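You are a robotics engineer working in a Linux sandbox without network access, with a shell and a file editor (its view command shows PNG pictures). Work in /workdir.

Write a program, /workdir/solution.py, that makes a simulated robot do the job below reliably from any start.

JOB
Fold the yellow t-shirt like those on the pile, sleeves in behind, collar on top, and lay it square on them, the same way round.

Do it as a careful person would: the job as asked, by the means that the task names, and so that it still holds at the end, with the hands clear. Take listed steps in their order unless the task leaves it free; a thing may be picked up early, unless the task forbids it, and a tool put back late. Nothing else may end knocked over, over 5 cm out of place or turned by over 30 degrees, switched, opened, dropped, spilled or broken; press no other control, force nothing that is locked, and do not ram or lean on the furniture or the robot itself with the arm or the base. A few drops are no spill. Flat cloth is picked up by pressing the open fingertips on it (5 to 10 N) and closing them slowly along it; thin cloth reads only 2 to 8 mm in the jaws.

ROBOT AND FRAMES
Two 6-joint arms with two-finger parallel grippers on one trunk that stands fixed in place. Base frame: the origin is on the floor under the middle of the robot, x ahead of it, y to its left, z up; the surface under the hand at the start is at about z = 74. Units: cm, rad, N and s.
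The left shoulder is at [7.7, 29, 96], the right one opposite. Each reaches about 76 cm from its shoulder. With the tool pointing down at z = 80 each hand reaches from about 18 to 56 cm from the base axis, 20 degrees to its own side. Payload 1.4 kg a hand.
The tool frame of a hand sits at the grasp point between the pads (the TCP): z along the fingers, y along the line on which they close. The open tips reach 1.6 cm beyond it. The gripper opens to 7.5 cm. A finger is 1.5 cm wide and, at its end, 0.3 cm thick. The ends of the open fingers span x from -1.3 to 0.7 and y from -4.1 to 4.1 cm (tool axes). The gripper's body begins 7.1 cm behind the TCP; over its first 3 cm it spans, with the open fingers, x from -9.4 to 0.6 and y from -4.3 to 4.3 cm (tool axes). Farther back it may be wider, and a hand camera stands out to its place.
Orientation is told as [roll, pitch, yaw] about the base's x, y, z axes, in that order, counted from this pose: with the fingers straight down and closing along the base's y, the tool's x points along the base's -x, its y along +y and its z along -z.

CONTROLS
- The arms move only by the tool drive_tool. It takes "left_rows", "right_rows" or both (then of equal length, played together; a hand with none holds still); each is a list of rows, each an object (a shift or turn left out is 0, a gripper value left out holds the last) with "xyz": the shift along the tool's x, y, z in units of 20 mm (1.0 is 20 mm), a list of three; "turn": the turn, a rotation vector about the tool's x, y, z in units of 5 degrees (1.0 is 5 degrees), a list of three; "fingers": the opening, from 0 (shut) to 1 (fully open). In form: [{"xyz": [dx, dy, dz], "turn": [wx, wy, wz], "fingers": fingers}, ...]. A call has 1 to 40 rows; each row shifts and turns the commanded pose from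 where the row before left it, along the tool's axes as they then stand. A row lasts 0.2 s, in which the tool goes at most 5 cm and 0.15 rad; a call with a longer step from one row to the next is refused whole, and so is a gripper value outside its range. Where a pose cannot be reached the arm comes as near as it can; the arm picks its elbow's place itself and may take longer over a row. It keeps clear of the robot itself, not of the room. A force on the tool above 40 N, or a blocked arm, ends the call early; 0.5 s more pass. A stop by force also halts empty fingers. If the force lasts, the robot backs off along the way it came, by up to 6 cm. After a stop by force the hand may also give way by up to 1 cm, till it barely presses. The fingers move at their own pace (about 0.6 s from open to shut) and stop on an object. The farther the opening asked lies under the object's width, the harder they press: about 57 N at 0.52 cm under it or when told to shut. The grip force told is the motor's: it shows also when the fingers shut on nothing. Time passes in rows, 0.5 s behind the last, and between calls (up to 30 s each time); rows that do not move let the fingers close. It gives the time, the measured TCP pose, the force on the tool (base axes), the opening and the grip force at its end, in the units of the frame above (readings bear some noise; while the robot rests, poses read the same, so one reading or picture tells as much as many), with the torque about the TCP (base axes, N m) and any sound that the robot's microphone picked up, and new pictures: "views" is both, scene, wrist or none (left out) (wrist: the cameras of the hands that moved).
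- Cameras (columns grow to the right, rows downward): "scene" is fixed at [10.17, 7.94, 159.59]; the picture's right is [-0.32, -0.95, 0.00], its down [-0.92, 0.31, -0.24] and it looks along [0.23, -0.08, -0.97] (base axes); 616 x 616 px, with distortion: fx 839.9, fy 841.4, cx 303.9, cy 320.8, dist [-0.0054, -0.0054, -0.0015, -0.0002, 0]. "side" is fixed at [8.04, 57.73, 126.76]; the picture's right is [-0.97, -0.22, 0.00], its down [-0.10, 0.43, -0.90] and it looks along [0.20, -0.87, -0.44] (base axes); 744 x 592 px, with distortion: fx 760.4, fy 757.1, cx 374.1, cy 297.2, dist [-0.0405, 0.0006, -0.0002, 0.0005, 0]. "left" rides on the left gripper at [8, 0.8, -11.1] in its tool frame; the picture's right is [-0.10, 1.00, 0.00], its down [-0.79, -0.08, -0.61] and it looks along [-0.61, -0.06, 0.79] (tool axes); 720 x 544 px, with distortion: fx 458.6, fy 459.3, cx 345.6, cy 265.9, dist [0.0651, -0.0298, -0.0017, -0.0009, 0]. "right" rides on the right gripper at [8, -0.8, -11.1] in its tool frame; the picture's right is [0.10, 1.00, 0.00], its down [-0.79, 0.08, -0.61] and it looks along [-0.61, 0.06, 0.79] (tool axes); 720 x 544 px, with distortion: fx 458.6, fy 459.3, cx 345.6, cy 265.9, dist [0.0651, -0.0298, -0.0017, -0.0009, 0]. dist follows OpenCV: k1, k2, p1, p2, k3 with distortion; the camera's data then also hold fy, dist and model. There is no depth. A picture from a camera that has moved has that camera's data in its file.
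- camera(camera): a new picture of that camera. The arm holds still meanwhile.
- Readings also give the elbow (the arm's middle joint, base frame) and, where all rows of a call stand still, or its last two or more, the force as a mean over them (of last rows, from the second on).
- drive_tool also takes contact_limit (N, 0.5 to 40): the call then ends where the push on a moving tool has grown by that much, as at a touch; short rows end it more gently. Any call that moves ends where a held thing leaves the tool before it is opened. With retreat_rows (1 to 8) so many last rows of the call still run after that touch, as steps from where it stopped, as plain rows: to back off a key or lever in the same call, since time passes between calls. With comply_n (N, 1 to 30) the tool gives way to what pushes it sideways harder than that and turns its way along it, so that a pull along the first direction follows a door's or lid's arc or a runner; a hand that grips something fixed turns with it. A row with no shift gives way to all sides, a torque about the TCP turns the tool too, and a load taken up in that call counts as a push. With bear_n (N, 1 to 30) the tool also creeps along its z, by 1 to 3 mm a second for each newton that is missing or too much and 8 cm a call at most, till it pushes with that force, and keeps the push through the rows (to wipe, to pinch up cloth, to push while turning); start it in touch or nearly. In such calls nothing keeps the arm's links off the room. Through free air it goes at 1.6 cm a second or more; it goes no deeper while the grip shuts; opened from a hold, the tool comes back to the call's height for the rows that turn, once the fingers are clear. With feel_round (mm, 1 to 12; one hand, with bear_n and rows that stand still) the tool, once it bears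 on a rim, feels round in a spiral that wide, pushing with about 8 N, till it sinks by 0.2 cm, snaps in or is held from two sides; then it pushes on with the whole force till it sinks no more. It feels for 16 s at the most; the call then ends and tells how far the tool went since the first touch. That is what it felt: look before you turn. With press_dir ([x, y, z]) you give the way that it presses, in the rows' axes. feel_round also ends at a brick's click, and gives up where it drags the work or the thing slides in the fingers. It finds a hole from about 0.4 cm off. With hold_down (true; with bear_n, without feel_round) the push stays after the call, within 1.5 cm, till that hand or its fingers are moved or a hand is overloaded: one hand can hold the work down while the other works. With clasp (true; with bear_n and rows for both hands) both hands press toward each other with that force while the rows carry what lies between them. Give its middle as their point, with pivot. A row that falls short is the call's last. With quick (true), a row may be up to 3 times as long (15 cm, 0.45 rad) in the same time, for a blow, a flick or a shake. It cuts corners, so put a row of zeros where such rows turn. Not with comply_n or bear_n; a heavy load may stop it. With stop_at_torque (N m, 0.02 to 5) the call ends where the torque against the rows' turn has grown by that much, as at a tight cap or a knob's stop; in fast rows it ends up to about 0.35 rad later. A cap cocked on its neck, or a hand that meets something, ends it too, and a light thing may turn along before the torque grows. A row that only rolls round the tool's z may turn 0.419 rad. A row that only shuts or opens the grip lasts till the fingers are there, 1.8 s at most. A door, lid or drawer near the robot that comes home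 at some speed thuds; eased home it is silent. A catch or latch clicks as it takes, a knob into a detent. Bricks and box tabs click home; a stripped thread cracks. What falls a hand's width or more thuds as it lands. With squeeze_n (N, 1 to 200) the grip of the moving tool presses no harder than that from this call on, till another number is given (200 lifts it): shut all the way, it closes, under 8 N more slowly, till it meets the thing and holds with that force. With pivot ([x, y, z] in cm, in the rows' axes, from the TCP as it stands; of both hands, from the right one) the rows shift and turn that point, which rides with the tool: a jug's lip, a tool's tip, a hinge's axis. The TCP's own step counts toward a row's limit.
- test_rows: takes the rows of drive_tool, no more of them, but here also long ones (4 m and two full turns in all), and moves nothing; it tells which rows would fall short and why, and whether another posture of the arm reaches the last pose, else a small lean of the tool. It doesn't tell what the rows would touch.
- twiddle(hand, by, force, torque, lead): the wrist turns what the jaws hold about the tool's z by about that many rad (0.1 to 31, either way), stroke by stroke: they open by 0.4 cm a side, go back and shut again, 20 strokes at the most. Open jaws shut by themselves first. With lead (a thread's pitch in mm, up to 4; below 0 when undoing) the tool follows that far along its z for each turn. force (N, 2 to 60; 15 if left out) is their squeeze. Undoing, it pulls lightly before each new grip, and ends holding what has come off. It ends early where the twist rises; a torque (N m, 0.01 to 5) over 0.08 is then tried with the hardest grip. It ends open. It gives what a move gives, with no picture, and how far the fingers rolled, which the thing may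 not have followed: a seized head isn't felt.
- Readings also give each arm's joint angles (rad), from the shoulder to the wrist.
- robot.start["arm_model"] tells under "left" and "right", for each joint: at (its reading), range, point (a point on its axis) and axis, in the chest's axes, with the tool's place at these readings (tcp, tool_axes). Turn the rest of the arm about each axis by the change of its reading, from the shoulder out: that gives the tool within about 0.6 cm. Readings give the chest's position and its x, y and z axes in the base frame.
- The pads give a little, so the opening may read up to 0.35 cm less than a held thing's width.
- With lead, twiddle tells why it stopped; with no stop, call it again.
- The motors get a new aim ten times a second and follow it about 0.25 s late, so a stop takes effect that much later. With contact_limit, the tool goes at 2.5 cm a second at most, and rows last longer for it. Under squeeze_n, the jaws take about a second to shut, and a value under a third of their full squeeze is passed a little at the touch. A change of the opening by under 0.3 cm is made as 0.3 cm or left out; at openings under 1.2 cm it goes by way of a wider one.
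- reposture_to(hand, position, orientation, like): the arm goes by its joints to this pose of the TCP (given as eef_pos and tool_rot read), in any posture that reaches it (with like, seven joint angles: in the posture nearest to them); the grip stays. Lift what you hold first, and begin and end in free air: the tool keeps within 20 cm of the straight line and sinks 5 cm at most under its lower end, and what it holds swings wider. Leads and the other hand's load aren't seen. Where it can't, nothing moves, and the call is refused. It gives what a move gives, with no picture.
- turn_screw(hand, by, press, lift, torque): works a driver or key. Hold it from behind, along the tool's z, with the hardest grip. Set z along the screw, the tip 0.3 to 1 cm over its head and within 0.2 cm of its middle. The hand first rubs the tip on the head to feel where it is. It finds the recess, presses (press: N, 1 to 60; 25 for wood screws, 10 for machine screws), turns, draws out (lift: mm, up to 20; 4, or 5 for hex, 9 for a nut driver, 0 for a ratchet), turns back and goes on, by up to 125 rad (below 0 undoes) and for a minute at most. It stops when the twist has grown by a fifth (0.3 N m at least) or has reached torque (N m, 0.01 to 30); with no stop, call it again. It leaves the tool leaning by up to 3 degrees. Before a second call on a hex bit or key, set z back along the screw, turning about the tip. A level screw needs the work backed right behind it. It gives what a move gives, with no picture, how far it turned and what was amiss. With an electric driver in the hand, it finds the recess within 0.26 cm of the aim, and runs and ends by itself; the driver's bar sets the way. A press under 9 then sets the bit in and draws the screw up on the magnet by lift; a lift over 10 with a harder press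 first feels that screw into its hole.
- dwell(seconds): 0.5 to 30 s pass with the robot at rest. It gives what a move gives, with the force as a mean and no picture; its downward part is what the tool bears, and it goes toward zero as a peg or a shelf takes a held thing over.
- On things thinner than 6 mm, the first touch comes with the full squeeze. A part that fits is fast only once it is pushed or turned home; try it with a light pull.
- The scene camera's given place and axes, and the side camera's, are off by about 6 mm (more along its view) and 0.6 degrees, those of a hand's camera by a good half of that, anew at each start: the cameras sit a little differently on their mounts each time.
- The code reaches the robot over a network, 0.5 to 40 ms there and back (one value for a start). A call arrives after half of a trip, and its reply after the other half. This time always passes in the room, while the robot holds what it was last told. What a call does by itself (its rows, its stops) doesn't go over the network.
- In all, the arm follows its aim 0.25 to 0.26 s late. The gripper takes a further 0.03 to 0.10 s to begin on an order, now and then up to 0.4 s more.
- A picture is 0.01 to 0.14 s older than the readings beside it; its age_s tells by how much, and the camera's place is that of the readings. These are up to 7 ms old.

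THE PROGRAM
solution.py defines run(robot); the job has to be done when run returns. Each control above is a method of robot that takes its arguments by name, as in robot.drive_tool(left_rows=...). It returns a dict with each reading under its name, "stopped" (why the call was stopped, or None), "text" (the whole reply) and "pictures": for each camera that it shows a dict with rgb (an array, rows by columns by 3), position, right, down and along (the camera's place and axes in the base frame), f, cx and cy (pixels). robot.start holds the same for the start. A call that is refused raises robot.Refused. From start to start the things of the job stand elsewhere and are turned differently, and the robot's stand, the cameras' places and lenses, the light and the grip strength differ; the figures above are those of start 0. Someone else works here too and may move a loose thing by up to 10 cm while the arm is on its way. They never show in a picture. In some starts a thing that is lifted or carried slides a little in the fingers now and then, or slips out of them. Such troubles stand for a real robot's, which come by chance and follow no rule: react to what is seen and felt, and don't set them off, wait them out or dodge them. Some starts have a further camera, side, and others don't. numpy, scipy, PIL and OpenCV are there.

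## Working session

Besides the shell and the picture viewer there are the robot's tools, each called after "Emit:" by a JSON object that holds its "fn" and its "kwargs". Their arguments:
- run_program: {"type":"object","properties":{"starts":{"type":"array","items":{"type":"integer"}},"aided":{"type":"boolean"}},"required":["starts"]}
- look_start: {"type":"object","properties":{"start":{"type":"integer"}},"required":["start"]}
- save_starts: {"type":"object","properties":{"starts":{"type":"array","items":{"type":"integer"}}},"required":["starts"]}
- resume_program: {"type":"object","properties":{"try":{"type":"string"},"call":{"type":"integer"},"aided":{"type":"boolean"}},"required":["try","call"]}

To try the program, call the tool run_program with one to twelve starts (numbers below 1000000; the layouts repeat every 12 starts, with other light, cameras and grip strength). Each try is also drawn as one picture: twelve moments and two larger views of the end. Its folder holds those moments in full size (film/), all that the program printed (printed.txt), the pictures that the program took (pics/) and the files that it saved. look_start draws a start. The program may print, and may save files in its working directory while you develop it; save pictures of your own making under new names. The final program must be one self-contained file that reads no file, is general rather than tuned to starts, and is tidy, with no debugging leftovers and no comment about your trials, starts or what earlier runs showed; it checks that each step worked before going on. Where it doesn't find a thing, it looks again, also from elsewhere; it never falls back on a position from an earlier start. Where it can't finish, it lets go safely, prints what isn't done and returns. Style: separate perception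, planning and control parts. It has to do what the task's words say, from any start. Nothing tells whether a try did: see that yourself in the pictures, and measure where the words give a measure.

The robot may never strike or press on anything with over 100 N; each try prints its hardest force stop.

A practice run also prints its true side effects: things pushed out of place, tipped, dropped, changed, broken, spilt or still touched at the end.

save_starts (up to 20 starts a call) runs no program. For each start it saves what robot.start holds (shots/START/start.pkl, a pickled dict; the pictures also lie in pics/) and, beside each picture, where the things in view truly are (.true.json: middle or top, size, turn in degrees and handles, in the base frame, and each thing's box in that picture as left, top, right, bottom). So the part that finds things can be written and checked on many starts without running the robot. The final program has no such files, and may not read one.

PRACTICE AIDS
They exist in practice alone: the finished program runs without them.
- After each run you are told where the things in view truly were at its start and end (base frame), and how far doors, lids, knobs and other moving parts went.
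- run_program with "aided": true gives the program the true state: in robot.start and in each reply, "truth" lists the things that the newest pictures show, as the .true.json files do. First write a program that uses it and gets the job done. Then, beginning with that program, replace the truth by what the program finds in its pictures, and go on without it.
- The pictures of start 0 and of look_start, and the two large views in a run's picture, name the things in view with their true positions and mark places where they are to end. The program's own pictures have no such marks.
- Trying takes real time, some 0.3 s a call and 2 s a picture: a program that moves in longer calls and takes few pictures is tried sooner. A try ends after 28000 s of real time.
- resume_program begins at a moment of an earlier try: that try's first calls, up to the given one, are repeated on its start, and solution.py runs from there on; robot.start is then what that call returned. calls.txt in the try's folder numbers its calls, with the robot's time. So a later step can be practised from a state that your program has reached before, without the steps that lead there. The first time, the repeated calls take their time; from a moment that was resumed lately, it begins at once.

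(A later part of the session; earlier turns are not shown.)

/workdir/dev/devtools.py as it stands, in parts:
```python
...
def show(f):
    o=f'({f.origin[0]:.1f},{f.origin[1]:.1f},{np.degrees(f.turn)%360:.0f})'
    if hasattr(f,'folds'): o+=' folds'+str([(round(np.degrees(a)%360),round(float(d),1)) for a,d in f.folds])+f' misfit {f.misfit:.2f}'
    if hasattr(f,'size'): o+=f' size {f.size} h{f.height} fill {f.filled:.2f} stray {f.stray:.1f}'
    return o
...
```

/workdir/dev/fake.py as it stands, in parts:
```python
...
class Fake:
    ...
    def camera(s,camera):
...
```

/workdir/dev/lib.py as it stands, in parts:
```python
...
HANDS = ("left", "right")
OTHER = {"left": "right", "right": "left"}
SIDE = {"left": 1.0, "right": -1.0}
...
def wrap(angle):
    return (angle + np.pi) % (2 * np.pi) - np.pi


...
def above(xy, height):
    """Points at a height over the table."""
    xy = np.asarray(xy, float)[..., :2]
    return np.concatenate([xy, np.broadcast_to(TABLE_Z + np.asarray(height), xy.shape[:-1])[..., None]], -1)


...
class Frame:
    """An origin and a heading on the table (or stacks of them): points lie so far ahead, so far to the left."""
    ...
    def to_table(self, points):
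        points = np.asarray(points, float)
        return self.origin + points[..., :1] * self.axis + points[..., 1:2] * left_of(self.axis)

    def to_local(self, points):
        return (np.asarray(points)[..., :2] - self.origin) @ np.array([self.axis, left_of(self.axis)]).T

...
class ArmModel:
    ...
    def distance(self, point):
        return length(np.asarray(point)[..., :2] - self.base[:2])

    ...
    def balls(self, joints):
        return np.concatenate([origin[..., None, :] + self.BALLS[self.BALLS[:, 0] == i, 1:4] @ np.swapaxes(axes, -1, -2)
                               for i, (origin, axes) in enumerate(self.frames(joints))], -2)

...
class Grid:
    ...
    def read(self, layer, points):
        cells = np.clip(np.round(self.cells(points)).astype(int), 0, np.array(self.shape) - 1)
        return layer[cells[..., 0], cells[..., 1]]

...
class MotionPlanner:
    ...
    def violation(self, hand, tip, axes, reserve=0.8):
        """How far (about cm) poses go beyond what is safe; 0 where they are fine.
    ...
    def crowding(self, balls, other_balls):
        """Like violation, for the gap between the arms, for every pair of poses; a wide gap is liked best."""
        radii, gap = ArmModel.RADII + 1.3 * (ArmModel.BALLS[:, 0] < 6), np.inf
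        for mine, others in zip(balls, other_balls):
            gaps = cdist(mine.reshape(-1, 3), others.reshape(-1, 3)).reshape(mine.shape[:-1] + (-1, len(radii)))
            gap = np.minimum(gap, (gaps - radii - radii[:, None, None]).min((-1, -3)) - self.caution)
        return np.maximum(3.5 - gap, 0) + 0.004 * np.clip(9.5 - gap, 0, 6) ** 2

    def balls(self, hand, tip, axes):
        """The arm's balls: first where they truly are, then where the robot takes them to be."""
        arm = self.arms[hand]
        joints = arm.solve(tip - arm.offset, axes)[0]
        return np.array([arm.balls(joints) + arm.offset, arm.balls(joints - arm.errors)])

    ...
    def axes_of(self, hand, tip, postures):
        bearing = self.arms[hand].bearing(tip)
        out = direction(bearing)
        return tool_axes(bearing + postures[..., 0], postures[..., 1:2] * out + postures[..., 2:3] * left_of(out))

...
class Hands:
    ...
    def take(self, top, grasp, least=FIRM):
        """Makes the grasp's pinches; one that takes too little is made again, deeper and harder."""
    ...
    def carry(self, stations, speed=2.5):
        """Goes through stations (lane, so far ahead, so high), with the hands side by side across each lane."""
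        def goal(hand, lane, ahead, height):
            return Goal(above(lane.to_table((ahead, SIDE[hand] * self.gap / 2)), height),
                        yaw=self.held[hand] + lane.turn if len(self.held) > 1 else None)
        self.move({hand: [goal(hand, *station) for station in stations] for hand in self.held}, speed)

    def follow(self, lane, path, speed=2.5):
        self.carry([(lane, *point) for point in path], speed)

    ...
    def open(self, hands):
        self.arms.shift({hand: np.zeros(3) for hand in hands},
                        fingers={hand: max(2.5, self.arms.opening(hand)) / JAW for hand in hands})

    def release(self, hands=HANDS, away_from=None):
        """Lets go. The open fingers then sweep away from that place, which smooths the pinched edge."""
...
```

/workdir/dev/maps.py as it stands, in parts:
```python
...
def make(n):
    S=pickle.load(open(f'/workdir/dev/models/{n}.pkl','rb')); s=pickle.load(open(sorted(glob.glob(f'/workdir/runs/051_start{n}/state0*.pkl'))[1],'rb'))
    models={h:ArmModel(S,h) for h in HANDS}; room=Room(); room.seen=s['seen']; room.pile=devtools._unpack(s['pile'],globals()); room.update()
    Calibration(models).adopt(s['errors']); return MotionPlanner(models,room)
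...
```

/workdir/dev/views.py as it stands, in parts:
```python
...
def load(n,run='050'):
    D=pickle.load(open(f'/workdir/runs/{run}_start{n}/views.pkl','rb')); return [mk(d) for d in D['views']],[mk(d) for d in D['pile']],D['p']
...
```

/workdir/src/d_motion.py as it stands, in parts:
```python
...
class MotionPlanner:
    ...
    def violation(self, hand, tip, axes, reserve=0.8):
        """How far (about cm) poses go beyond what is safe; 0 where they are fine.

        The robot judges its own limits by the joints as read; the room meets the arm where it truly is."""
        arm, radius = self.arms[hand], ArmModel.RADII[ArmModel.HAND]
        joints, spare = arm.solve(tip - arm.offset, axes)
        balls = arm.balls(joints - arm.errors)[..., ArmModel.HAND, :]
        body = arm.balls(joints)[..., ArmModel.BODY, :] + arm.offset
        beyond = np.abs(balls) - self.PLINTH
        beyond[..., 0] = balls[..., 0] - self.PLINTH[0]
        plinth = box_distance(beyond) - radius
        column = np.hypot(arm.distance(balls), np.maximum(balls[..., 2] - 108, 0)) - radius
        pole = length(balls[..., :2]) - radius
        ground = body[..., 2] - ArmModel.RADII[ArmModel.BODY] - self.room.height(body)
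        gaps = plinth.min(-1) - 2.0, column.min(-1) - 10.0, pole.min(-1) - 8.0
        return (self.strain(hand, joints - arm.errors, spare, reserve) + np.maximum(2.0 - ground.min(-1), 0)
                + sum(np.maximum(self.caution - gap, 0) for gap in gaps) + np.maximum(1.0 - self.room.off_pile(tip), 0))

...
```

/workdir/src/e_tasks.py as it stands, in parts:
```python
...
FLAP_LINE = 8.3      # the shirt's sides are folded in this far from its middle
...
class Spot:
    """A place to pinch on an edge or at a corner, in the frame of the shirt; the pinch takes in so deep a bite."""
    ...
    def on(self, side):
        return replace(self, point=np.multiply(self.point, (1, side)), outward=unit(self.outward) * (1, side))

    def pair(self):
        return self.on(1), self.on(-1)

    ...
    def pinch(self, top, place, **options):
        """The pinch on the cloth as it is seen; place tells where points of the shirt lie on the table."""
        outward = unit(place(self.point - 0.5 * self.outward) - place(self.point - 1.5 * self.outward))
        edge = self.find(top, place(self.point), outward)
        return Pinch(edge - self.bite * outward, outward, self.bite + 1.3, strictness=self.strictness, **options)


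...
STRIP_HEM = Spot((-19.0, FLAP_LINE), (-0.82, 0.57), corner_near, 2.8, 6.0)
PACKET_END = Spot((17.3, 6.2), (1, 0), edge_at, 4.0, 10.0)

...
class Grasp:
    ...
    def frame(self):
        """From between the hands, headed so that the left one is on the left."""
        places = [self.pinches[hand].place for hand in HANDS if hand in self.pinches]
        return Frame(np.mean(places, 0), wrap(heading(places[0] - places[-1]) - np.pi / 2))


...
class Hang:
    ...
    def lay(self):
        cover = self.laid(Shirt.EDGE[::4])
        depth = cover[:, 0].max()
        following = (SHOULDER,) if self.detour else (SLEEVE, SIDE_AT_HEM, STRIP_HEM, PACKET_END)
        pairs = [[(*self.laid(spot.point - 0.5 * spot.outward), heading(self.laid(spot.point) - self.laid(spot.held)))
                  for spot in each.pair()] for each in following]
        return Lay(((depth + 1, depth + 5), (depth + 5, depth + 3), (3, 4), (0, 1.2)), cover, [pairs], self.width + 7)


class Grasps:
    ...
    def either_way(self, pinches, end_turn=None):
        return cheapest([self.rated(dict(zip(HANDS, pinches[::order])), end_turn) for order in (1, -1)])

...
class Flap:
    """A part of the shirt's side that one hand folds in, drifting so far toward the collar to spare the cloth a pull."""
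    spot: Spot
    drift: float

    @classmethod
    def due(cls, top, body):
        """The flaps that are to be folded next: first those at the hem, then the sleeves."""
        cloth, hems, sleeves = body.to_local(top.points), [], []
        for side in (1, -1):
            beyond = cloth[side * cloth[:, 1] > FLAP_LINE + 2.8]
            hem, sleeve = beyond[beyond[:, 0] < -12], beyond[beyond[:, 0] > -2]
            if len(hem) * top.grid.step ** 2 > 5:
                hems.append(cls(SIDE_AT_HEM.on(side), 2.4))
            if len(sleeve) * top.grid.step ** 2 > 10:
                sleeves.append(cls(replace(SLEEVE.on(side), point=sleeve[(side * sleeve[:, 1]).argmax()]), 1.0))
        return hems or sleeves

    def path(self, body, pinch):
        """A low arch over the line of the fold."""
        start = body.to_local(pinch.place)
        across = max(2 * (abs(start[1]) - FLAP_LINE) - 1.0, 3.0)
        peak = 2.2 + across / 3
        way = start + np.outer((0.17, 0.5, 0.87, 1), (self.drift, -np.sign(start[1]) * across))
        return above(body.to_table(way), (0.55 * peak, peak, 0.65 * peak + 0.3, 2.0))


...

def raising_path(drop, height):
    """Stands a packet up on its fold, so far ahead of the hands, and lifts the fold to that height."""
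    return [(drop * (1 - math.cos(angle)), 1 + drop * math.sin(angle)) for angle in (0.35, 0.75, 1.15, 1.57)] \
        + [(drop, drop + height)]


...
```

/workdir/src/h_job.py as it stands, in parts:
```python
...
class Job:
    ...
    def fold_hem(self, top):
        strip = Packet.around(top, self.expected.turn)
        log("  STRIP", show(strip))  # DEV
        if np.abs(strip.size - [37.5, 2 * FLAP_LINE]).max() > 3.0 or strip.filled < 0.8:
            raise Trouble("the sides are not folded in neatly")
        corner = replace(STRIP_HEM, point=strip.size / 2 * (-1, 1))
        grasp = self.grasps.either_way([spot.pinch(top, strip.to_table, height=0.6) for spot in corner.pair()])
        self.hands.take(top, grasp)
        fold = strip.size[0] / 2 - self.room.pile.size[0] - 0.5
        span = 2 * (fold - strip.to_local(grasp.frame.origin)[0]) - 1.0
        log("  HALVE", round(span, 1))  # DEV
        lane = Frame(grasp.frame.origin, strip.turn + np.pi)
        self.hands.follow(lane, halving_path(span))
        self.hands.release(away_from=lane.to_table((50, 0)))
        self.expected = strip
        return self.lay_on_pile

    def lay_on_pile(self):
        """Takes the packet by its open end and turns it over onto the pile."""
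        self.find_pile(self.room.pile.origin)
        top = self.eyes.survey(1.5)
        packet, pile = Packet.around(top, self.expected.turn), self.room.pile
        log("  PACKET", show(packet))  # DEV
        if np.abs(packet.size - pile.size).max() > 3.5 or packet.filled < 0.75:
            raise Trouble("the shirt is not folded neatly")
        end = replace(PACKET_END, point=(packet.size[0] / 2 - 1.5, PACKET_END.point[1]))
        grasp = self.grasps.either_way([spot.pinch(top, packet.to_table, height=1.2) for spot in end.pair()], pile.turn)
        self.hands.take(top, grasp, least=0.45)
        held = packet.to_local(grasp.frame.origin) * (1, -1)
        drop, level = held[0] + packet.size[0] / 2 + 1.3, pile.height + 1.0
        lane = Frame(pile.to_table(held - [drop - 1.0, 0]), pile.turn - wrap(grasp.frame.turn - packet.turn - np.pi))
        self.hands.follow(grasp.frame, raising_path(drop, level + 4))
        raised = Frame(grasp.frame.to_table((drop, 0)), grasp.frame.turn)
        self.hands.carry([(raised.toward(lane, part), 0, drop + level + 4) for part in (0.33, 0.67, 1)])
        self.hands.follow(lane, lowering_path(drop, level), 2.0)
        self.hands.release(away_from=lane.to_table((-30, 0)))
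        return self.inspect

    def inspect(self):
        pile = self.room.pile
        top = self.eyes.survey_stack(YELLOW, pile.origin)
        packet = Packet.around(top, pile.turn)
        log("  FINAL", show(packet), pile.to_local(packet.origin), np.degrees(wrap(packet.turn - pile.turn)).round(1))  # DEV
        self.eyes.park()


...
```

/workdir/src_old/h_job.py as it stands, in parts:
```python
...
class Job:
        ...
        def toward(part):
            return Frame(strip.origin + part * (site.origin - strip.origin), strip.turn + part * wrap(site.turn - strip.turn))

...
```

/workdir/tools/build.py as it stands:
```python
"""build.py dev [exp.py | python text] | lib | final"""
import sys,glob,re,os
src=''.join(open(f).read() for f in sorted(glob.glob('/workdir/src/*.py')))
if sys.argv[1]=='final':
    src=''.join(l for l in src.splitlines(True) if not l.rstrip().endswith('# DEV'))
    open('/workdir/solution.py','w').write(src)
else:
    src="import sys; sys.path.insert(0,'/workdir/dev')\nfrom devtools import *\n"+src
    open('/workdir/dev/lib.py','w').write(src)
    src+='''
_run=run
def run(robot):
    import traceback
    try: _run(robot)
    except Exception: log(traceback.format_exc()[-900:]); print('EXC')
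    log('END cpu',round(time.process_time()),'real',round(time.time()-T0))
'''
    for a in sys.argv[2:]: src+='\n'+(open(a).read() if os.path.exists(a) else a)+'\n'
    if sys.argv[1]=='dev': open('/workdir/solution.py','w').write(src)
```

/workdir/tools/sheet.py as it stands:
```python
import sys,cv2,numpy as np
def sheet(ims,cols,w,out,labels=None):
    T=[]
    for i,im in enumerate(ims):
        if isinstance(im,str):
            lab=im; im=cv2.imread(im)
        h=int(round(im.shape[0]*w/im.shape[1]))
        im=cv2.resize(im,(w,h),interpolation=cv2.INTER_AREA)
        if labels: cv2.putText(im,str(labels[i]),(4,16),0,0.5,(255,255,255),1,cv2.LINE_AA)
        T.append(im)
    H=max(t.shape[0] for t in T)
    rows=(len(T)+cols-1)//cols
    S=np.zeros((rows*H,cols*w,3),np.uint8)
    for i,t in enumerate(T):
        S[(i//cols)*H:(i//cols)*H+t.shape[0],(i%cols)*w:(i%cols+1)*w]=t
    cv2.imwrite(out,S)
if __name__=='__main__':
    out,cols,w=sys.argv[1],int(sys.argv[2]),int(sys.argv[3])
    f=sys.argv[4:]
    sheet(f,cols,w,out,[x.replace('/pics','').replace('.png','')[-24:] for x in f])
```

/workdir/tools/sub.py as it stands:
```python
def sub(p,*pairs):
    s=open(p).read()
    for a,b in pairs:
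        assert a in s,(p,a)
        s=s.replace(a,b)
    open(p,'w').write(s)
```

View /workdir/v/a.jpg

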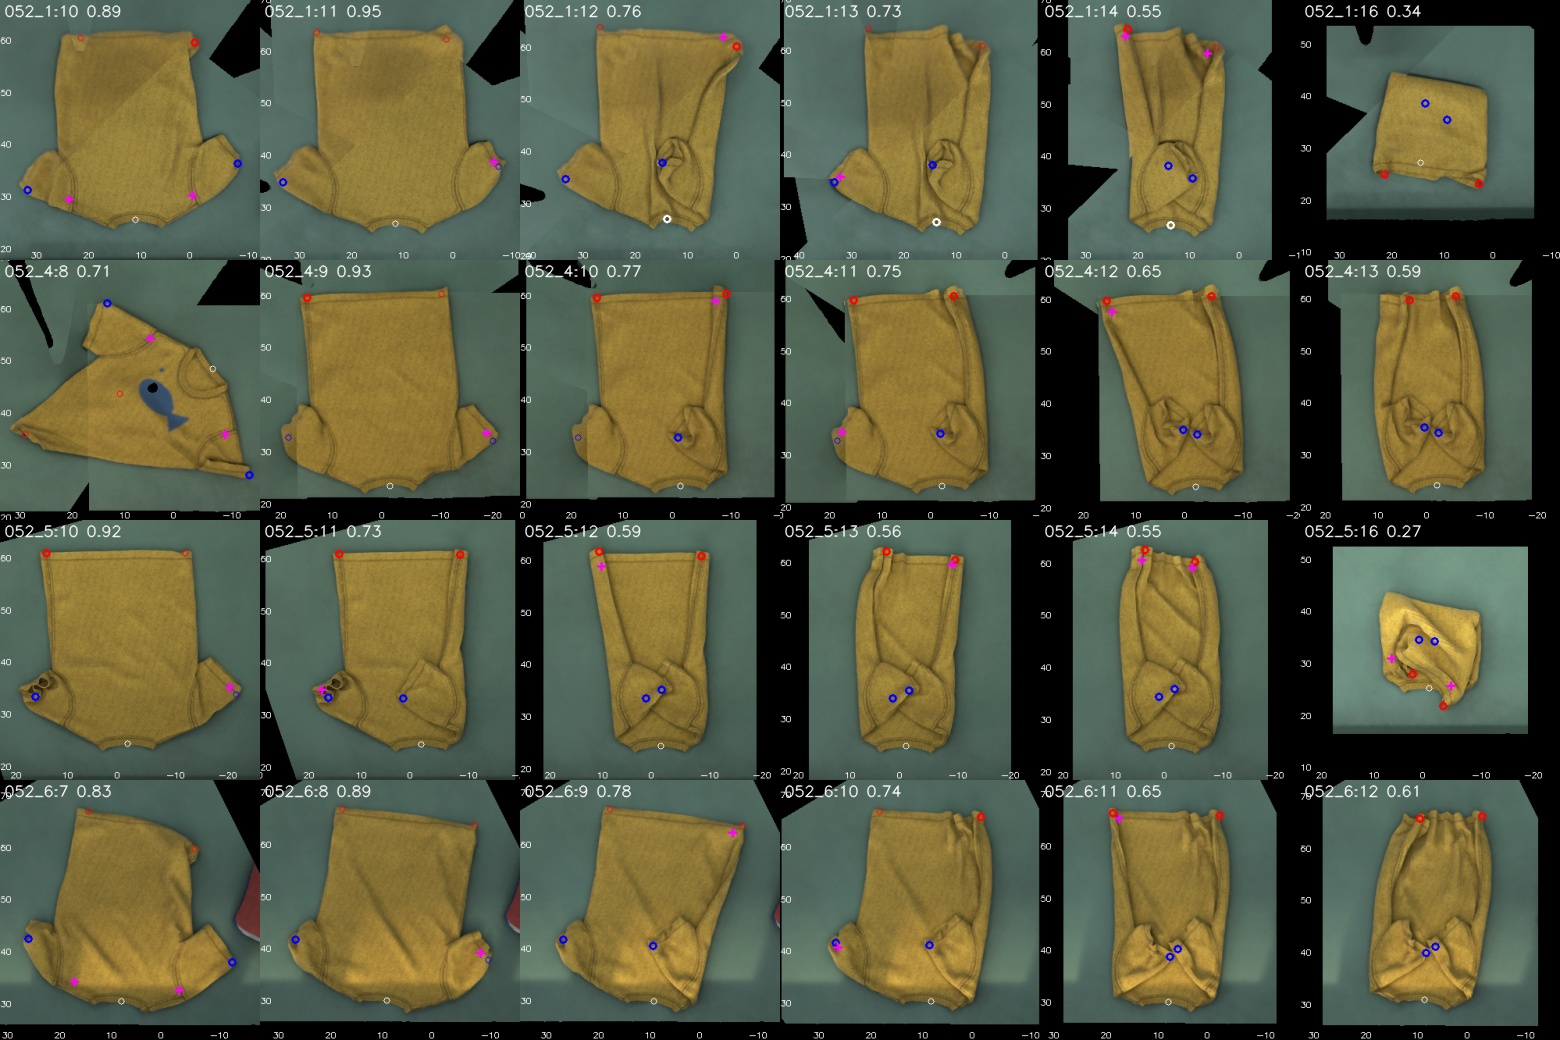

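```bash
cd /workdir && for f in e13 e14 e15 e16; do echo "#### $f"; cat exp/$f.py | cut -c1-260; done | head -120; grep -l "0\.8[0-9]\]" runs/0[2-4]*/log.txt | head; grep -H HELD runs/04*/log.txt runs/05[01]*/log.txt | awk '{print $1,$3,$4}' | awk -F'[][]' '{split($2,a,","); if (a[1]>0.5||a[2]>0.5) print}' | head -30
```

```text
#### e13
def main(robot):
    A,E,Hd,room=setup(robot); know_pile(room,31.5,-24.2,0.07)
    top=E.survey(); lay=Layout(np.array([41.7,4.7]),3.535,STRIP); r=extent(top,lay)
    pin=assign(A,[Pinch(lay.to_table(np.array([u,v])),-lay.axis,5.5,0.8) for u,v in ((2.8,-7.5),(1.5,5.0))])
    H=Hold(A,Hd,top,pin); snap(A)
    place(A,Hd,H,r[0,1]-0.8,(31.5,-24.2),0.07)
    top=E.survey(7); side(A)
#### e14
def main(robot):
    A,E,Hd,room=setup(robot); R=Recogniser(); know_pile(room,31.5,-24.2,0.07); V=variant(46); log('VARIANT',V)
    top=E.survey(); lay=R.layout(top); log(lay); edges(top,lay)
    s=max((1,-1),key=lambda s:lay.place(Shirt.CUFF*[1,s])[0]); n=left_of(lay.axis)*s
    if V in (0,2): b=1.3 if V==0 else 2.0; P=[edge_pinch(top,lay,np.array([2.,14*s]),np.array([0,-s]),b),edge_pinch(top,lay,np.array([23.5,20*s]),np.array([0,-s]),b)]
    else: P=[edge_pinch(top,lay,np.array([0,12.3*s]),np.array([1.,0]),2.0),edge_pinch(top,lay,np.array([27.5,19.0*s]),unit([-1,-0.3*s]),2.0)]
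    pin=assign(A,P); hem,cuff=pin
    Hd.pinch(top,pin); log('  w',[A.opening(h) for h in HANDS]); L=lay.to_shirt(top.points); near=[np.percentile(s*L[abs(L[:,0]-u)<3,1],0.5) for u in (4,26)]; log('  near',near)
    yaw=yaws(A,pin); P={h:lay.to_shirt(p.place) for h,p in pin.items()}; log(P)
    M={h:np.array([p[0],(2*(k+17.5)+a)*s-p[1]]) for (h,p),a,k in zip(P.items(),(-1.5,0.0),near)}; log(M)
    ways={hem:arc(P[hem],M[hem],3,1,1.2),cuff:arc(P[cuff],M[cuff],7,1,1.8)}
    A.move({h:[Goal(above(lay.to_table(p[:2]),p[2]),yaw=yaw[h],lean=n*1.2) for p in w] for h,w in ways.items()},speed=2.5); snap(A)
    log('  lean',[np.degrees(yaw_and_lean(A.told[h][1])[1]) for h in HANDS])
    if V==2: flick(A,HANDS,-n,4.5,2.0,0.3)
    else: Hd.release(HANDS)
    top=E.survey(); lay=Layout(lay.middle,lay.turn,STRIP).fitted(top); log(lay); edges(top,lay); side(A)
#### e15
def main(robot):
    A,E,Hd,room=setup(robot); R=Recogniser(); know_pile(room,31.5,-24.2,0.07)
    top=E.survey(); lay=R.layout(top); s=max((1,-1),key=lambda s:lay.place(Shirt.CUFF*[1,s])[0]); k=0
    for P in ([edge_pinch(top,lay,np.array([2.,14*s]),np.array([0,-s]),2),edge_pinch(top,lay,np.array([23.5,20*s]),np.array([0,-s]),2)],
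              [edge_pinch(top,lay,np.array([0,12.3*s]),np.array([1.,0]),2.0),edge_pinch(top,lay,np.array([27.5,19.0*s]),unit([-1,-0.3*s]),2.0)],
              [edge_pinch(top,lay,np.array([0,-6.*s]),np.array([1.,0]),2.0),edge_pinch(top,lay,np.array([35,-4.0*s]),unit([-1,0]),2.0)]):
        pin=assign(A,P); Hd.aim(top,pin)
        A.shift({h:-2*UP for h in pin},fingers={h:0.45 for h in pin})
        for h,p in pin.items():
            for stage in (0,1):
                if stage:
                    tip,axes=A.told[h]; A.play({h:[(tip,axes,None)]*12},bear_n=3,press_dir=(axes.T@-UP).tolist())
                v=A.view(h); tip,axes=A.pose(h); w=A.opening(h)/2
                log('  ',h,stage,tip,top.offset(v,p.place,9,3.5)); 
                overlay(v,above(top.outline,0.3),f'o{k:02d}.jpg',[tip+axes[:,1]*w,tip-axes[:,1]*w]); k+=1
        A.shift({h:5*UP for h in pin})
#### e16
def vd(v): return dict(name=v.name,rgb=v.rgb,focus=v.focus,centre=v.centre,distortion=v.distortion,position=v.position,axes=v.axes,given=v.given,hand_pose=v.hand_pose)
def blob(views,kind,height,mask=None):
    g=Room.GRID; votes=np.zeros(g.shape)
    for v in views:
        steep=unit(v.position-above(g.points(),height))[...,2]>0.4
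        votes+=ndimage.binary_opening(v.from_above(g,height)[0]==kind)&steep
    if mask is not None: votes*=mask
    votes*=(length(g.points()-[35,0])<55)
    part=largest_part(votes>0.4*votes.max())
    log('  blob',kind,g.area(part),votes.max())
    return g.place(np.argwhere(part).mean(0)) if g.area(part)>30 else None
def main(robot):
    S=start_of(robot); models={h:ArmModel(S,h) for h in HANDS}; room=Room(); pl=MotionPlanner(models,room); cal=Calibration(models)
    A=Arms(robot,pl,cal); E=Eyes(A,room); Hd=Hands(A,E)
    v0=[View(k,p) for k,p in S['pictures'].items()]
    for v in v0: room.add(v)
    room.update(); E.park(); v0.append(A.view('scene')); room.add(v0[-1]); room.update()
    c=blob(v0,YELLOW,2.0); log('heap',c); views=E.calibrate(c); log('cpu',time.process_time())
    room.seen[:]=False
    for v in views: room.add(v)
    room.update()
    for t,p in (((36,-36),(-0.5,-0.2,0)),((58,-12),(0,0,0)),((36,38),(0.5,-0.2,0)),((58,24),(0,0,0))):
        try: views.append(E.look(E.nearer_hand(t),above(t,0),48,p)); room.add(views[-1]); room.update()
        except Trouble as e: log('no look',t,e)
    p=blob(views,RED,5.0,room.heights<TABLE_Z+20); log('pile',p); pv=[]
    for post in ((0,-0.3,0),(1.2,-0.1,0.25),(-1.2,-0.1,-0.25)):
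        try: pv.append(E.look('right',above(p,5),42,post))
        except Trouble as e: log('no look',post,e)
    E.park(); save_state(errors=cal.errors,seen=room.seen)
    pickle.dump(dict(views=[vd(v) for v in views],pile=[vd(v) for v in pv],p=p),open('views.pkl','wb'))
    cv2.imwrite('room.png',cv2.resize(np.dstack([(room.heights-74)*3,room.margin*10+50,room.seen[1]*255]).clip(0,255).astype(np.uint8)[::-1,::-1],None,fx=3,fy=3,interpolation=0))
    log('cpu',time.process_time(),'real',time.time()-T0)
runs/051_start0/log.txt: [0.27, 0.51]
runs/051_start0/log.txt: [0.19, 0.51]
runs/051_start7/log.txt: [0.51] 0.0
runs/051_start7/log.txt: [0.35, 0.68]
runs/051_start9/log.txt: [0.47, 0.53]
```

```bash
cd /workdir && python3 tools/build.py lib && cd dev && cat > t4.py <<'EOF'
from maps import *
def best(P,places,h):
    o={}
    for hand in places:
        tip=above(places[hand],h); axes=P.axes_of(hand,tip,P.POSTURES); v=P.violation(hand,tip,axes); k=(v+0.05*(P.POSTURES**2).sum(1)).argsort()[:250]
        o[hand]=(v[k],P.balls(hand,tip,axes[k]),P.POSTURES[k])
    if len(o)==1: return round(v[k[0]],1),np.degrees(P.POSTURES[k[0]]).round()
    c=o['left'][0][:,None]+o['right'][0]+P.crowding(o['left'][1],o['right'][1]); i,j=np.unravel_index(c.argmin(),c.shape)
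    return round(c[i,j],1)
for n in range(12):
    P=make(n); pile=P.room.pile; s=f'{n}: {show(pile)[:18]} '
    for u,h in ((-7.5,8.5),(-4.5,8.5),(-1.5,8.5),(2,16),(9,26),(13,26)):
        s+=f' u{u}:'+'/'.join(str(best(P,{hand:pile.to_table((u,SIDE[hand]*g/2)) for hand in HANDS},h)) for g in (9,13))
    s+=' one '+str(best(P,{'right':pile.to_table((-7.5,0))},8.5))
    print(s)
EOF
python3 t4.py
```

```text
0: (37.4,-35.6,342) s  u-7.5:0.0/0.0 u-4.5:0.0/0.0 u-1.5:0.0/0.0 u2:0.0/0.0 u9:0.0/0.0 u13:0.0/0.0 one (0.0, array([0., 4., 0.]))
1: (33.4,-22.4,359) s  u-7.5:0.0/0.0 u-4.5:0.0/0.0 u-1.5:0.0/0.0 u2:0.0/0.0 u9:0.0/0.0 u13:0.0/0.0 one (0.0, array([0., 4., 0.]))
2: (30.9,-25.0,5) siz  u-7.5:0.0/0.0 u-4.5:0.0/0.0 u-1.5:0.0/0.0 u2:0.0/0.0 u9:0.0/0.0 u13:0.0/0.0 one (0.0, array([ 0., -4.,  0.]))
3: (39.8,-32.1,330) s  u-7.5:0.1/0.0 u-4.5:0.1/0.0 u-1.5:0.1/0.0 u2:0.1/0.0 u9:0.0/0.0 u13:0.2/0.0 one (0.0, array([0., 4., 0.]))
4: (36.0,-36.8,6) siz  u-7.5:0.0/0.0 u-4.5:0.0/0.0 u-1.5:0.0/0.0 u2:0.0/0.0 u9:0.0/0.0 u13:0.0/0.0 one (0.0, array([ 0., -4.,  0.]))
5: (29.0,-39.4,2) siz  u-7.5:0.0/0.0 u-4.5:0.0/0.0 u-1.5:0.0/0.0 u2:0.0/0.0 u9:0.0/0.0 u13:0.0/0.0 one (0.0, array([  0., -12.,   0.]))
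6: (49.5,-23.6,339) s  u-7.5:0.0/0.0 u-4.5:0.0/0.0 u-1.5:0.0/0.0 u2:0.0/0.0 u9:0.0/0.0 u13:0.0/0.0 one (0.0, array([0., 4., 0.]))
7: (32.5,-26.0,0) siz  u-7.5:0.0/0.0 u-4.5:0.0/0.0 u-1.5:0.0/0.0 u2:0.0/0.0 u9:0.0/0.0 u13:0.0/0.0 one (0.0, array([ 0., -4.,  0.]))
8: (46.9,-26.2,355) s  u-7.5:0.0/0.0 u-4.5:0.0/0.0 u-1.5:0.0/0.0 u2:0.0/0.0 u9:0.0/0.0 u13:0.0/0.0 one (0.0, array([ 0., -4.,  0.]))
9: (43.1,-26.1,2) siz  u-7.5:0.0/0.0 u-4.5:0.0/0.0 u-1.5:0.0/0.0 u2:0.0/0.0 u9:0.0/0.0 u13:0.0/0.0 one (0.0, array([ 0., -4.,  0.]))
10: (51.1,-7.9,30) siz  u-7.5:0.0/0.0 u-4.5:0.0/0.0 u-1.5:0.0/0.0 u2:0.0/0.0 u9:0.0/0.0 u13:0.0/0.0 one (0.0, array([ 0., -4.,  0.]))
11: (58.7,-9.1,62) siz  u-7.5:0.0/0.0 u-4.5:0.0/0.0 u-1.5:0.0/0.0 u2:0.0/0.0 u9:0.0/0.0 u13:0.0/0.0 one (0.0, array([ 0., 12.,  0.]))
```

```bash
cd /workdir && python3 - <<'EOF'
import sys; sys.path.insert(0,'tools')
from sub import sub
s=open('src/e_tasks.py').read()
a=s.index('def raising_path')
s=s[:a]+'''def stacking_path(pile, held):
    """Hangs a packet beyond the pile's far edge and draws it back on top, till the hands are at held."""
    edge, level = pile.size[0] / 2, pile.height + 1.0
    drop = edge - held
    return [(edge + 3.5, level + drop + 3), (edge + 3.5, level + drop - 3), (held + 0.65 * drop, level + 0.75 * drop),
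            (held + 0.25 * drop, level + 0.45 * drop), (held, level + 2.5)]
'''
open('src/e_tasks.py','w').write(s)
sub('src/e_tasks.py',('PACKET_END = Spot((17.3, 6.2), (1, 0), edge_at, 4.0, 10.0)','PACKET_FOLD = Spot((-1.0, 6.2), (-1, 0), edge_at, 3.0, 3.0)'),('STRIP_HEM, PACKET_END)','STRIP_HEM, PACKET_FOLD)'),
 ('''    spot: Spot
    drift: float
''','''    spot: Spot
    line: float      # the fold passes the pinch so far from the shirt's middle
    drift: float
'''),('SIDE_AT_HEM.on(side), 2.4)','SIDE_AT_HEM.on(side), FLAP_LINE + 0.8, 1.7)'),('.argmax()]), 1.0))','.argmax()]), FLAP_LINE - 0.3, 1.0))'),
 ('abs(start[1]) - FLAP_LINE) - 1.0','abs(start[1]) - self.line) - 1.0'),('peak = 2.2 + across / 3','peak = 2.6 + 0.3 * across'),('cloth[:, 1] > FLAP_LINE + 2.8]','cloth[:, 1] > FLAP_LINE + 3.2]'))
sub('src/d_motion.py',('''        column = np.hypot(arm.distance(balls), np.maximum(balls[..., 2] - 108, 0)) - radius
''','''        column, other_column = (np.hypot(self.arms[each].distance(balls), np.maximum(balls[..., 2] - 108, 0)) - radius
                                for each in (hand, OTHER[hand]))
'''),('column.min(-1) - 10.0, pole','column.min(-1) - 10.0, other_column.min(-1) - 8.0, pole'))
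s=open('src/h_job.py').read()
a=s.index('        end = replace(PACKET_END'); b=s.index('    def inspect')
s=s[:a]+'''        fold = replace(PACKET_FOLD, point=(-packet.size[0] / 2, PACKET_FOLD.point[1]))
        grasp = self.grasps.either_way([spot.pinch(top, packet.to_table, height=1.2) for spot in fold.pair()], pile.turn)
        self.hands.take(top, grasp, least=0.3)
        snap(self.arms)  # DEV
        held = packet.to_local(grasp.frame.origin) * (1, -1)
        lane = Frame(pile.to_table((0, held[1])), pile.turn - wrap(grasp.frame.turn - packet.turn - np.pi))
        far_end, *path = stacking_path(pile, held[0] + 0.5)
        start, end = grasp.frame, Frame(lane.to_table((far_end[0], 0)), lane.turn)
        self.hands.follow(start, [(-1, 7), (-4, 16), (-5, far_end[1])])
        snap(self.arms)  # DEV
        self.hands.carry([(start.toward(end, part), 0, far_end[1]) for part in (0.33, 0.67, 1)])
        snap(self.arms)  # DEV
        self.hands.follow(lane, path, 2.0)
        snap(self.arms)  # DEV
        self.hands.release(away_from=lane.to_table((50, 0)))
        return self.inspect

'''+s[b:]
open('src/h_job.py','w').write(s)
sub('src/h_job.py',('span = 2 * (fold - strip.to_local(grasp.frame.origin)[0]) - 1.0','span = 2 * (fold - strip.to_local(grasp.frame.origin)[0]) - 3.5'),("Takes the packet by its open end and turns it over onto the pile.","Takes the packet by its fold; it turns over as it is drawn onto the pile."))
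open('dev/devtools.py','a').write('''
def snap(arms):
    if not CFG.get('snap'): return
    for c in CFG['snap']:
        try: arms.robot.camera(camera=c)
        except Exception as e: pass
''')
EOF
python3 -c "
import pickle
for s in range(12): print(s,list(pickle.load(open(f'shots/{s}/start.pkl','rb'))['pictures']))"
python3 tools/build.py dev "CFG['max_t']=560; CFG['stop']=('spread',); CFG['snap']=('side','scene')"
```

```text
0 ['scene', 'right', 'left', 'side']
1 ['scene', 'right', 'left', 'side']
2 ['scene', 'right', 'left', 'side']
3 ['scene', 'right', 'left', 'side']
4 ['scene', 'right', 'left', 'side']
5 ['scene', 'right', 'left', 'side']
6 ['scene', 'right', 'left', 'side']
7 ['scene', 'right', 'left', 'side']
8 ['scene', 'right', 'left', 'side']
9 ['scene', 'right', 'left', 'side']
10 ['scene', 'right', 'left', 'side']
11 ['scene', 'right', 'left', 'side']
```

Emit:
{"fn": "resume_program", "kwargs": {"try": "052_start5", "call": 230, "aided": true}}

```text
start 5: the program ran to its end; ended at 536 s after 130 calls; force stops 0; side effects: none; picture: runs/067_start5/film.png
truly, at the start (base frame, cm): yellow t-shirt middle [38.1, -11.4, 76.2], its own corners (two of the hem, then the upper outer ends) [[31.6, -14.7, 75.7], [32.6, -11.6, 74.1], [37.8, -14.3, 74.1], [35.1, -0.2, 74.1]], the middle of its top edge [41.9, -10.6, 74.4], 24% lying open; folded red t-shirt middle [29.7, -39.1, 79.1], turned -88.0 degrees; folded white t-shirt middle [29.7, -39.6, 77.0], turned -87.0 degrees; folded blue t-shirt middle [30.2, -39.1, 75.0], turned -90.0 degrees
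truly, at the end (base frame, cm): yellow t-shirt middle [30.1, -40.7, 80.9], its own corners (two of the hem, then the upper outer ends) [[33.8, -28.3, 80.4], [33.1, -49.3, 78.6], [37.7, -43.2, 80.8], [36.2, -38.9, 81.2]], the middle of its top edge [41.0, -42.4, 77.5], 38% lying open; folded red t-shirt middle [29.7, -39.1, 79.1], turned -88.0 degrees; folded white t-shirt middle [29.7, -39.6, 77.0], turned -87.0 degrees; folded blue t-shirt middle [30.2, -39.1, 75.0], turned -90.0 degrees
```

```bash
cd /workdir; sed -n '/STRIP/,$p' runs/067*/log.txt | cut -c1-200 | grep -v "^t=.*w7\.[45]"; W=330 S=40 C=4 K=1: python3 tools/tops.py 067;  ls runs/067_start5/pics/*.png | xargs -n1 basename | tr '\n' ' '
```

```text
  STRIP (42.8,-0.1,181) size [37.4 19.4] h0.6 fill 0.92 stray 0.5
  pinch {'left': (array([59.4,  6.6]), 0.0, array([ 18., -24.])), 'right': (array([57.7, -7.8]), 0.0, array([23., 35.]))} 1.05
t=436.8 (5s) l:[61.  8. 79.1] e[-0.  0.2 -0. ] 1.4d F[-4. 1. 0.] w4.1 r:[58.9 -9.3 78.8] e[-0.5 -0.4 -0.3] 1.5d F[-4. -1. 1.] w4.1  
t=437.5 (0s) l:[61.3 7.9 79.1] e[0.2 0.2 0. ] 1.0d F[-5. 1. 0.] w4.1 r:[59.1 -9.3 78.8] e[-0.3 -0.4 -0.2] 1.0d F[-4. -0. 1.] w4.1  
  close left [-0.1  0.6] 0.52
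  close right [ 0.  -0.9] 0.49
t=439.1 (2s) l:[61.3 7.3 76.9] e[0.3 0.3 0.2] 0.7d F[-2. 1. 1.] w4.1  
t=443.2 (8s) l:[60.9 5.8 74.8] e[ 1.5 -0.1 -0.1] 2.8d F[4. 1. 6.] w0.14  
t=444.4 (3s) r:[59.3 -8.2 76.8] e[-0.5 -0.4 -0.3] 1.2d F[-3. -2. 1.] w4.1  
t=448.8 (11s) r:[59.2 -6.8 74.5] e[ 1.2 -0.1 0. ] 3.5d F[ 3. -1. 6.] w0.24  
  HELD [0.14, 0.24] 14.5
  HALVE 26.7
t=454.0 (14s) l:[32.1 6.2 76.1] e[ 0.2 0.1 -0.6] 1.1d F[1. 0. 1.] w0.14 r:[32.5 -8.8 76.5] e[ 0.4 -0.4 -0.5] 1.6d F[-1. -1. 2.] w0.24  
t=459.5 (16s) l:[32.2 6. 76.1] e[ 0.4 -0.1 -0.6] 0.7d F[-2. 1. 1.] w2.53 r:[32.1 -8.8 76.2] e[-0. -0.3 -0.6] 1.0d F[-1. -0. 1.] w2.53  
t=461.8 (4s) l:[29.  6. 82.2] e[ 0.4 -0.2 -0.6] 1.3d F[ 0. 0. -1.] w2.53 r:[28.9 -9.1 82.6] e[ 0.2 -0.2 -0.6] 1.1d F[-0. 0. -2.] w2.53  
STEP lay_on_pile t 461.8 call 301
  violation 3.26
  violation 5.04
  violation 9.18
  skipped a view
  T [[33.7, 2.3, 75.5], [30.2, -8.7, 75.7], [32.9, 1.9, 75.1], [35.9, -1.9, 75.1]] [25.1, -1.2, 74.2] 0.33 77.9
  SURVEY 4 area 325 t 478.6 cpu 11 real 192
  PILE (29.5,-39.8,2) size [19.2 18. ] h4.5 fill 0.94 stray 0.3
  violation 0.16
  T [[33.7, 2.3, 75.5], [30.2, -8.7, 75.7], [32.9, 1.9, 75.1], [35.9, -1.9, 75.1]] [25.1, -1.2, 74.2] 0.33 77.9
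  SURVEY 5 area 404 t 480.9 cpu 12 real 194
  PACKET (35.2,-0.2,182) size [21.9 20.1] h1.5 fill 0.92 stray 0.3
  pinch {'left': (array([42.8,  6.3]), 0.0, array([  1., -30.])), 'right': (array([42.6, -6.1]), 10.0, array([-6., 29.]))} 1.13
t=487.5 (5s) l:[44.3 6.5 79.2] e[-0.5 0.1 -0.4] 2.0d F[ 4. -1. -2.] w4.3 r:[44.9 -6.2 79.3] e[ 0.1 -0.1 -0.4] 1.4d F[-3. -0. 0.] w4.26  
t=488.2 (0s) l:[44.8 6.3 79.3] e[-0.1 -0.1 -0.3] 0.7d F[ 3. -1. -1.] w4.3 r:[44.7 -6.2 79.2] e[-0.1 -0.2 -0.5] 0.3d F[-3. -1. 0.] w4.26  
  close left [0.  0.8] 0.43
  close right [0.1 0.3] 0.64
t=489.6 (3s) l:[45.  5.7 77.7] e[-0. -0. -0.1] 0.2d F[-2. 1. 1.] w4.3  
t=494.3 (15s) l:[44.3 5.1 75. ] e[ 1.5 -0.6 -0.1] 3.3d F[3. 0. 6.] w0.78  
t=495.5 (4s) r:[44.4 -6.2 77.5] e[-0.3 -0.3 -0.4] 0.7d F[-0. -1. 0.] w4.26  
t=500.4 (16s) r:[42.9 -5.9 74.8] e[0.4 0.3 0. ] 3.1d F[4. 0. 7.] w0.71  
  HELD [0.78, 0.71] 12.4
t=503.8 (13s) l:[38.5 5.6 98.4] e[ 0.4 -0.4 -0.4] 1.7d F[ 1. -1. -2.] w0.76 r:[38. -6.4 98.1] e[ 0.2 -0.2 -0.6] 1.6d F[ 0. 0. -1.] w0.66  
t=508.9 (16s) l:[ 41.7 -32.2 98.7] e[-0.3 0.3 -0.4] 1.3d F[-2. 5. -1.] w0.74 r:[ 42.5 -44.8 99.1] e[-0.6 0.1 -0. ] 0.6d F[-2. 3. -1.] w0.64  
  violation 0.39
t=514.6 (21s) l:[ 23. -34.9 82.3] e[ 0.6 -0.4 0.2] 2.0d F[-1. 3. 2.] w0.71 r:[ 22.2 -46.6 81.9] e[-0.7 -0. -0.1] 1.4d F[ 1. -2. -1.] w0.63  
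t=515.7 (8s) l:[ 22.4 -34.9 82.5] e[-0.1 -0.4 0.4] 1.9d F[ 2. -4. 4.] w2.49 r:[ 22.3 -46.6 81.9] e[-0.7 -0.1 -0.1] 1.2d F[0. 2. 1.] w2.53  
  violation 0.15
t=517.7 (9s) l:[ 22.2 -33.9 87.4] e[-0.3 0.6 -1.2] 2.6d F[ 2. -6. -0.] w2.51 r:[ 22.4 -47.6 88. ] e[-0.5 -0.4 -0.3] 1.5d F[-0. 1. -2.] w2.53  
STEP inspect t 517.7 call 344
  violation 2.97
  violation 4.41
  violation 8.46
  skipped a view
  T [[33.8, -28.3, 80.4], [33.1, -49.3, 78.6], [37.7, -43.2, 80.8], [36.2, -38.9, 81.2]] [41.0, -42.4, 77.5] 0.38 83.5
  SURVEY 6 area 412 t 533.8 cpu 18 real 313
  FINAL (29.9,-39.7,359) size [20.2 23.3] h7.0 fill 0.87 stray 0.7 [0.4 0.1] -3.0
  violation 0.26
END cpu 18 real 314
269_scene.png 273_right.png 287_left.png 298_scene.png 302_right.png 316_left.png 326_scene.png 330_left.png 331_right.png 347_right.png 351_right.png 356_right.png 359_scene.png 363_left.png 364_right.png 369_side.png 370_scene.png 373_side.png 374_scene.png 377_side.png 378_scene.png 381_side.png 382_scene.png 391_right.png 395_right.png 399_right.png 
```

View /workdir/v/a.jpg

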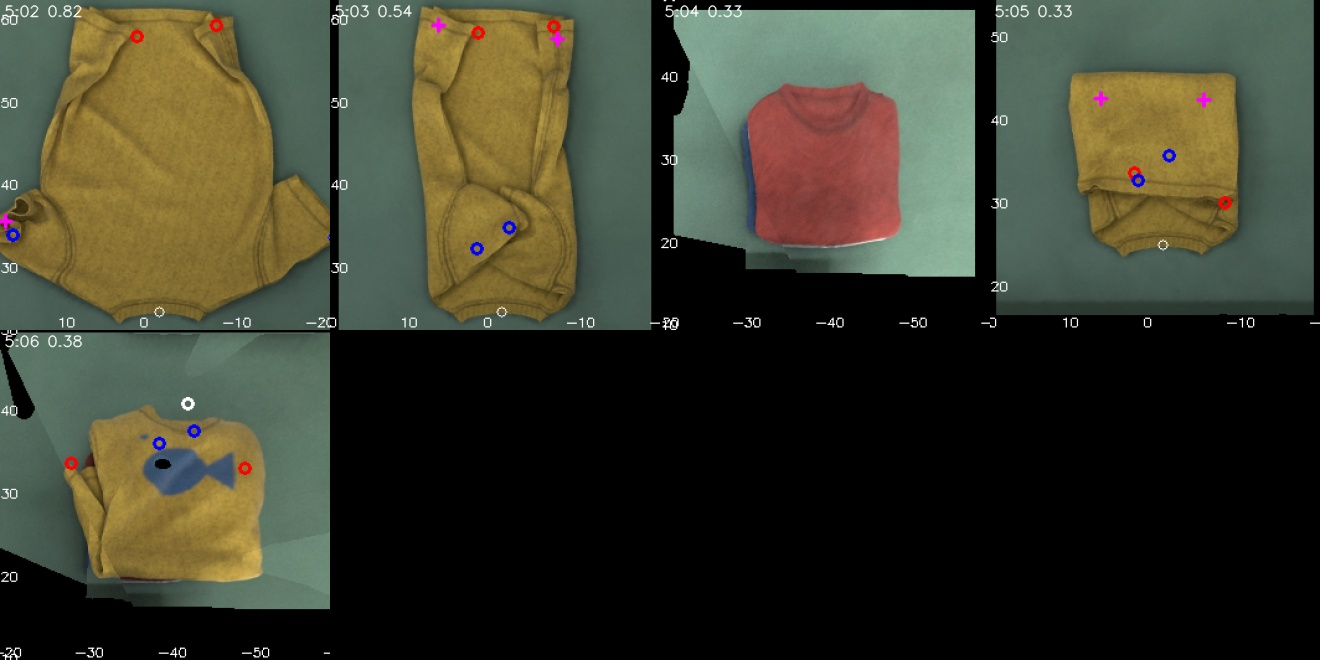

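```bash
cd /workdir/runs/067_start5/pics && python3 /workdir/tools/sheet.py /workdir/v/a.jpg 4 400 369_side.png 373_side.png 377_side.png 381_side.png 374_scene.png 382_scene.png 391_right.png 399_right.png
```

```text
(no output)
```

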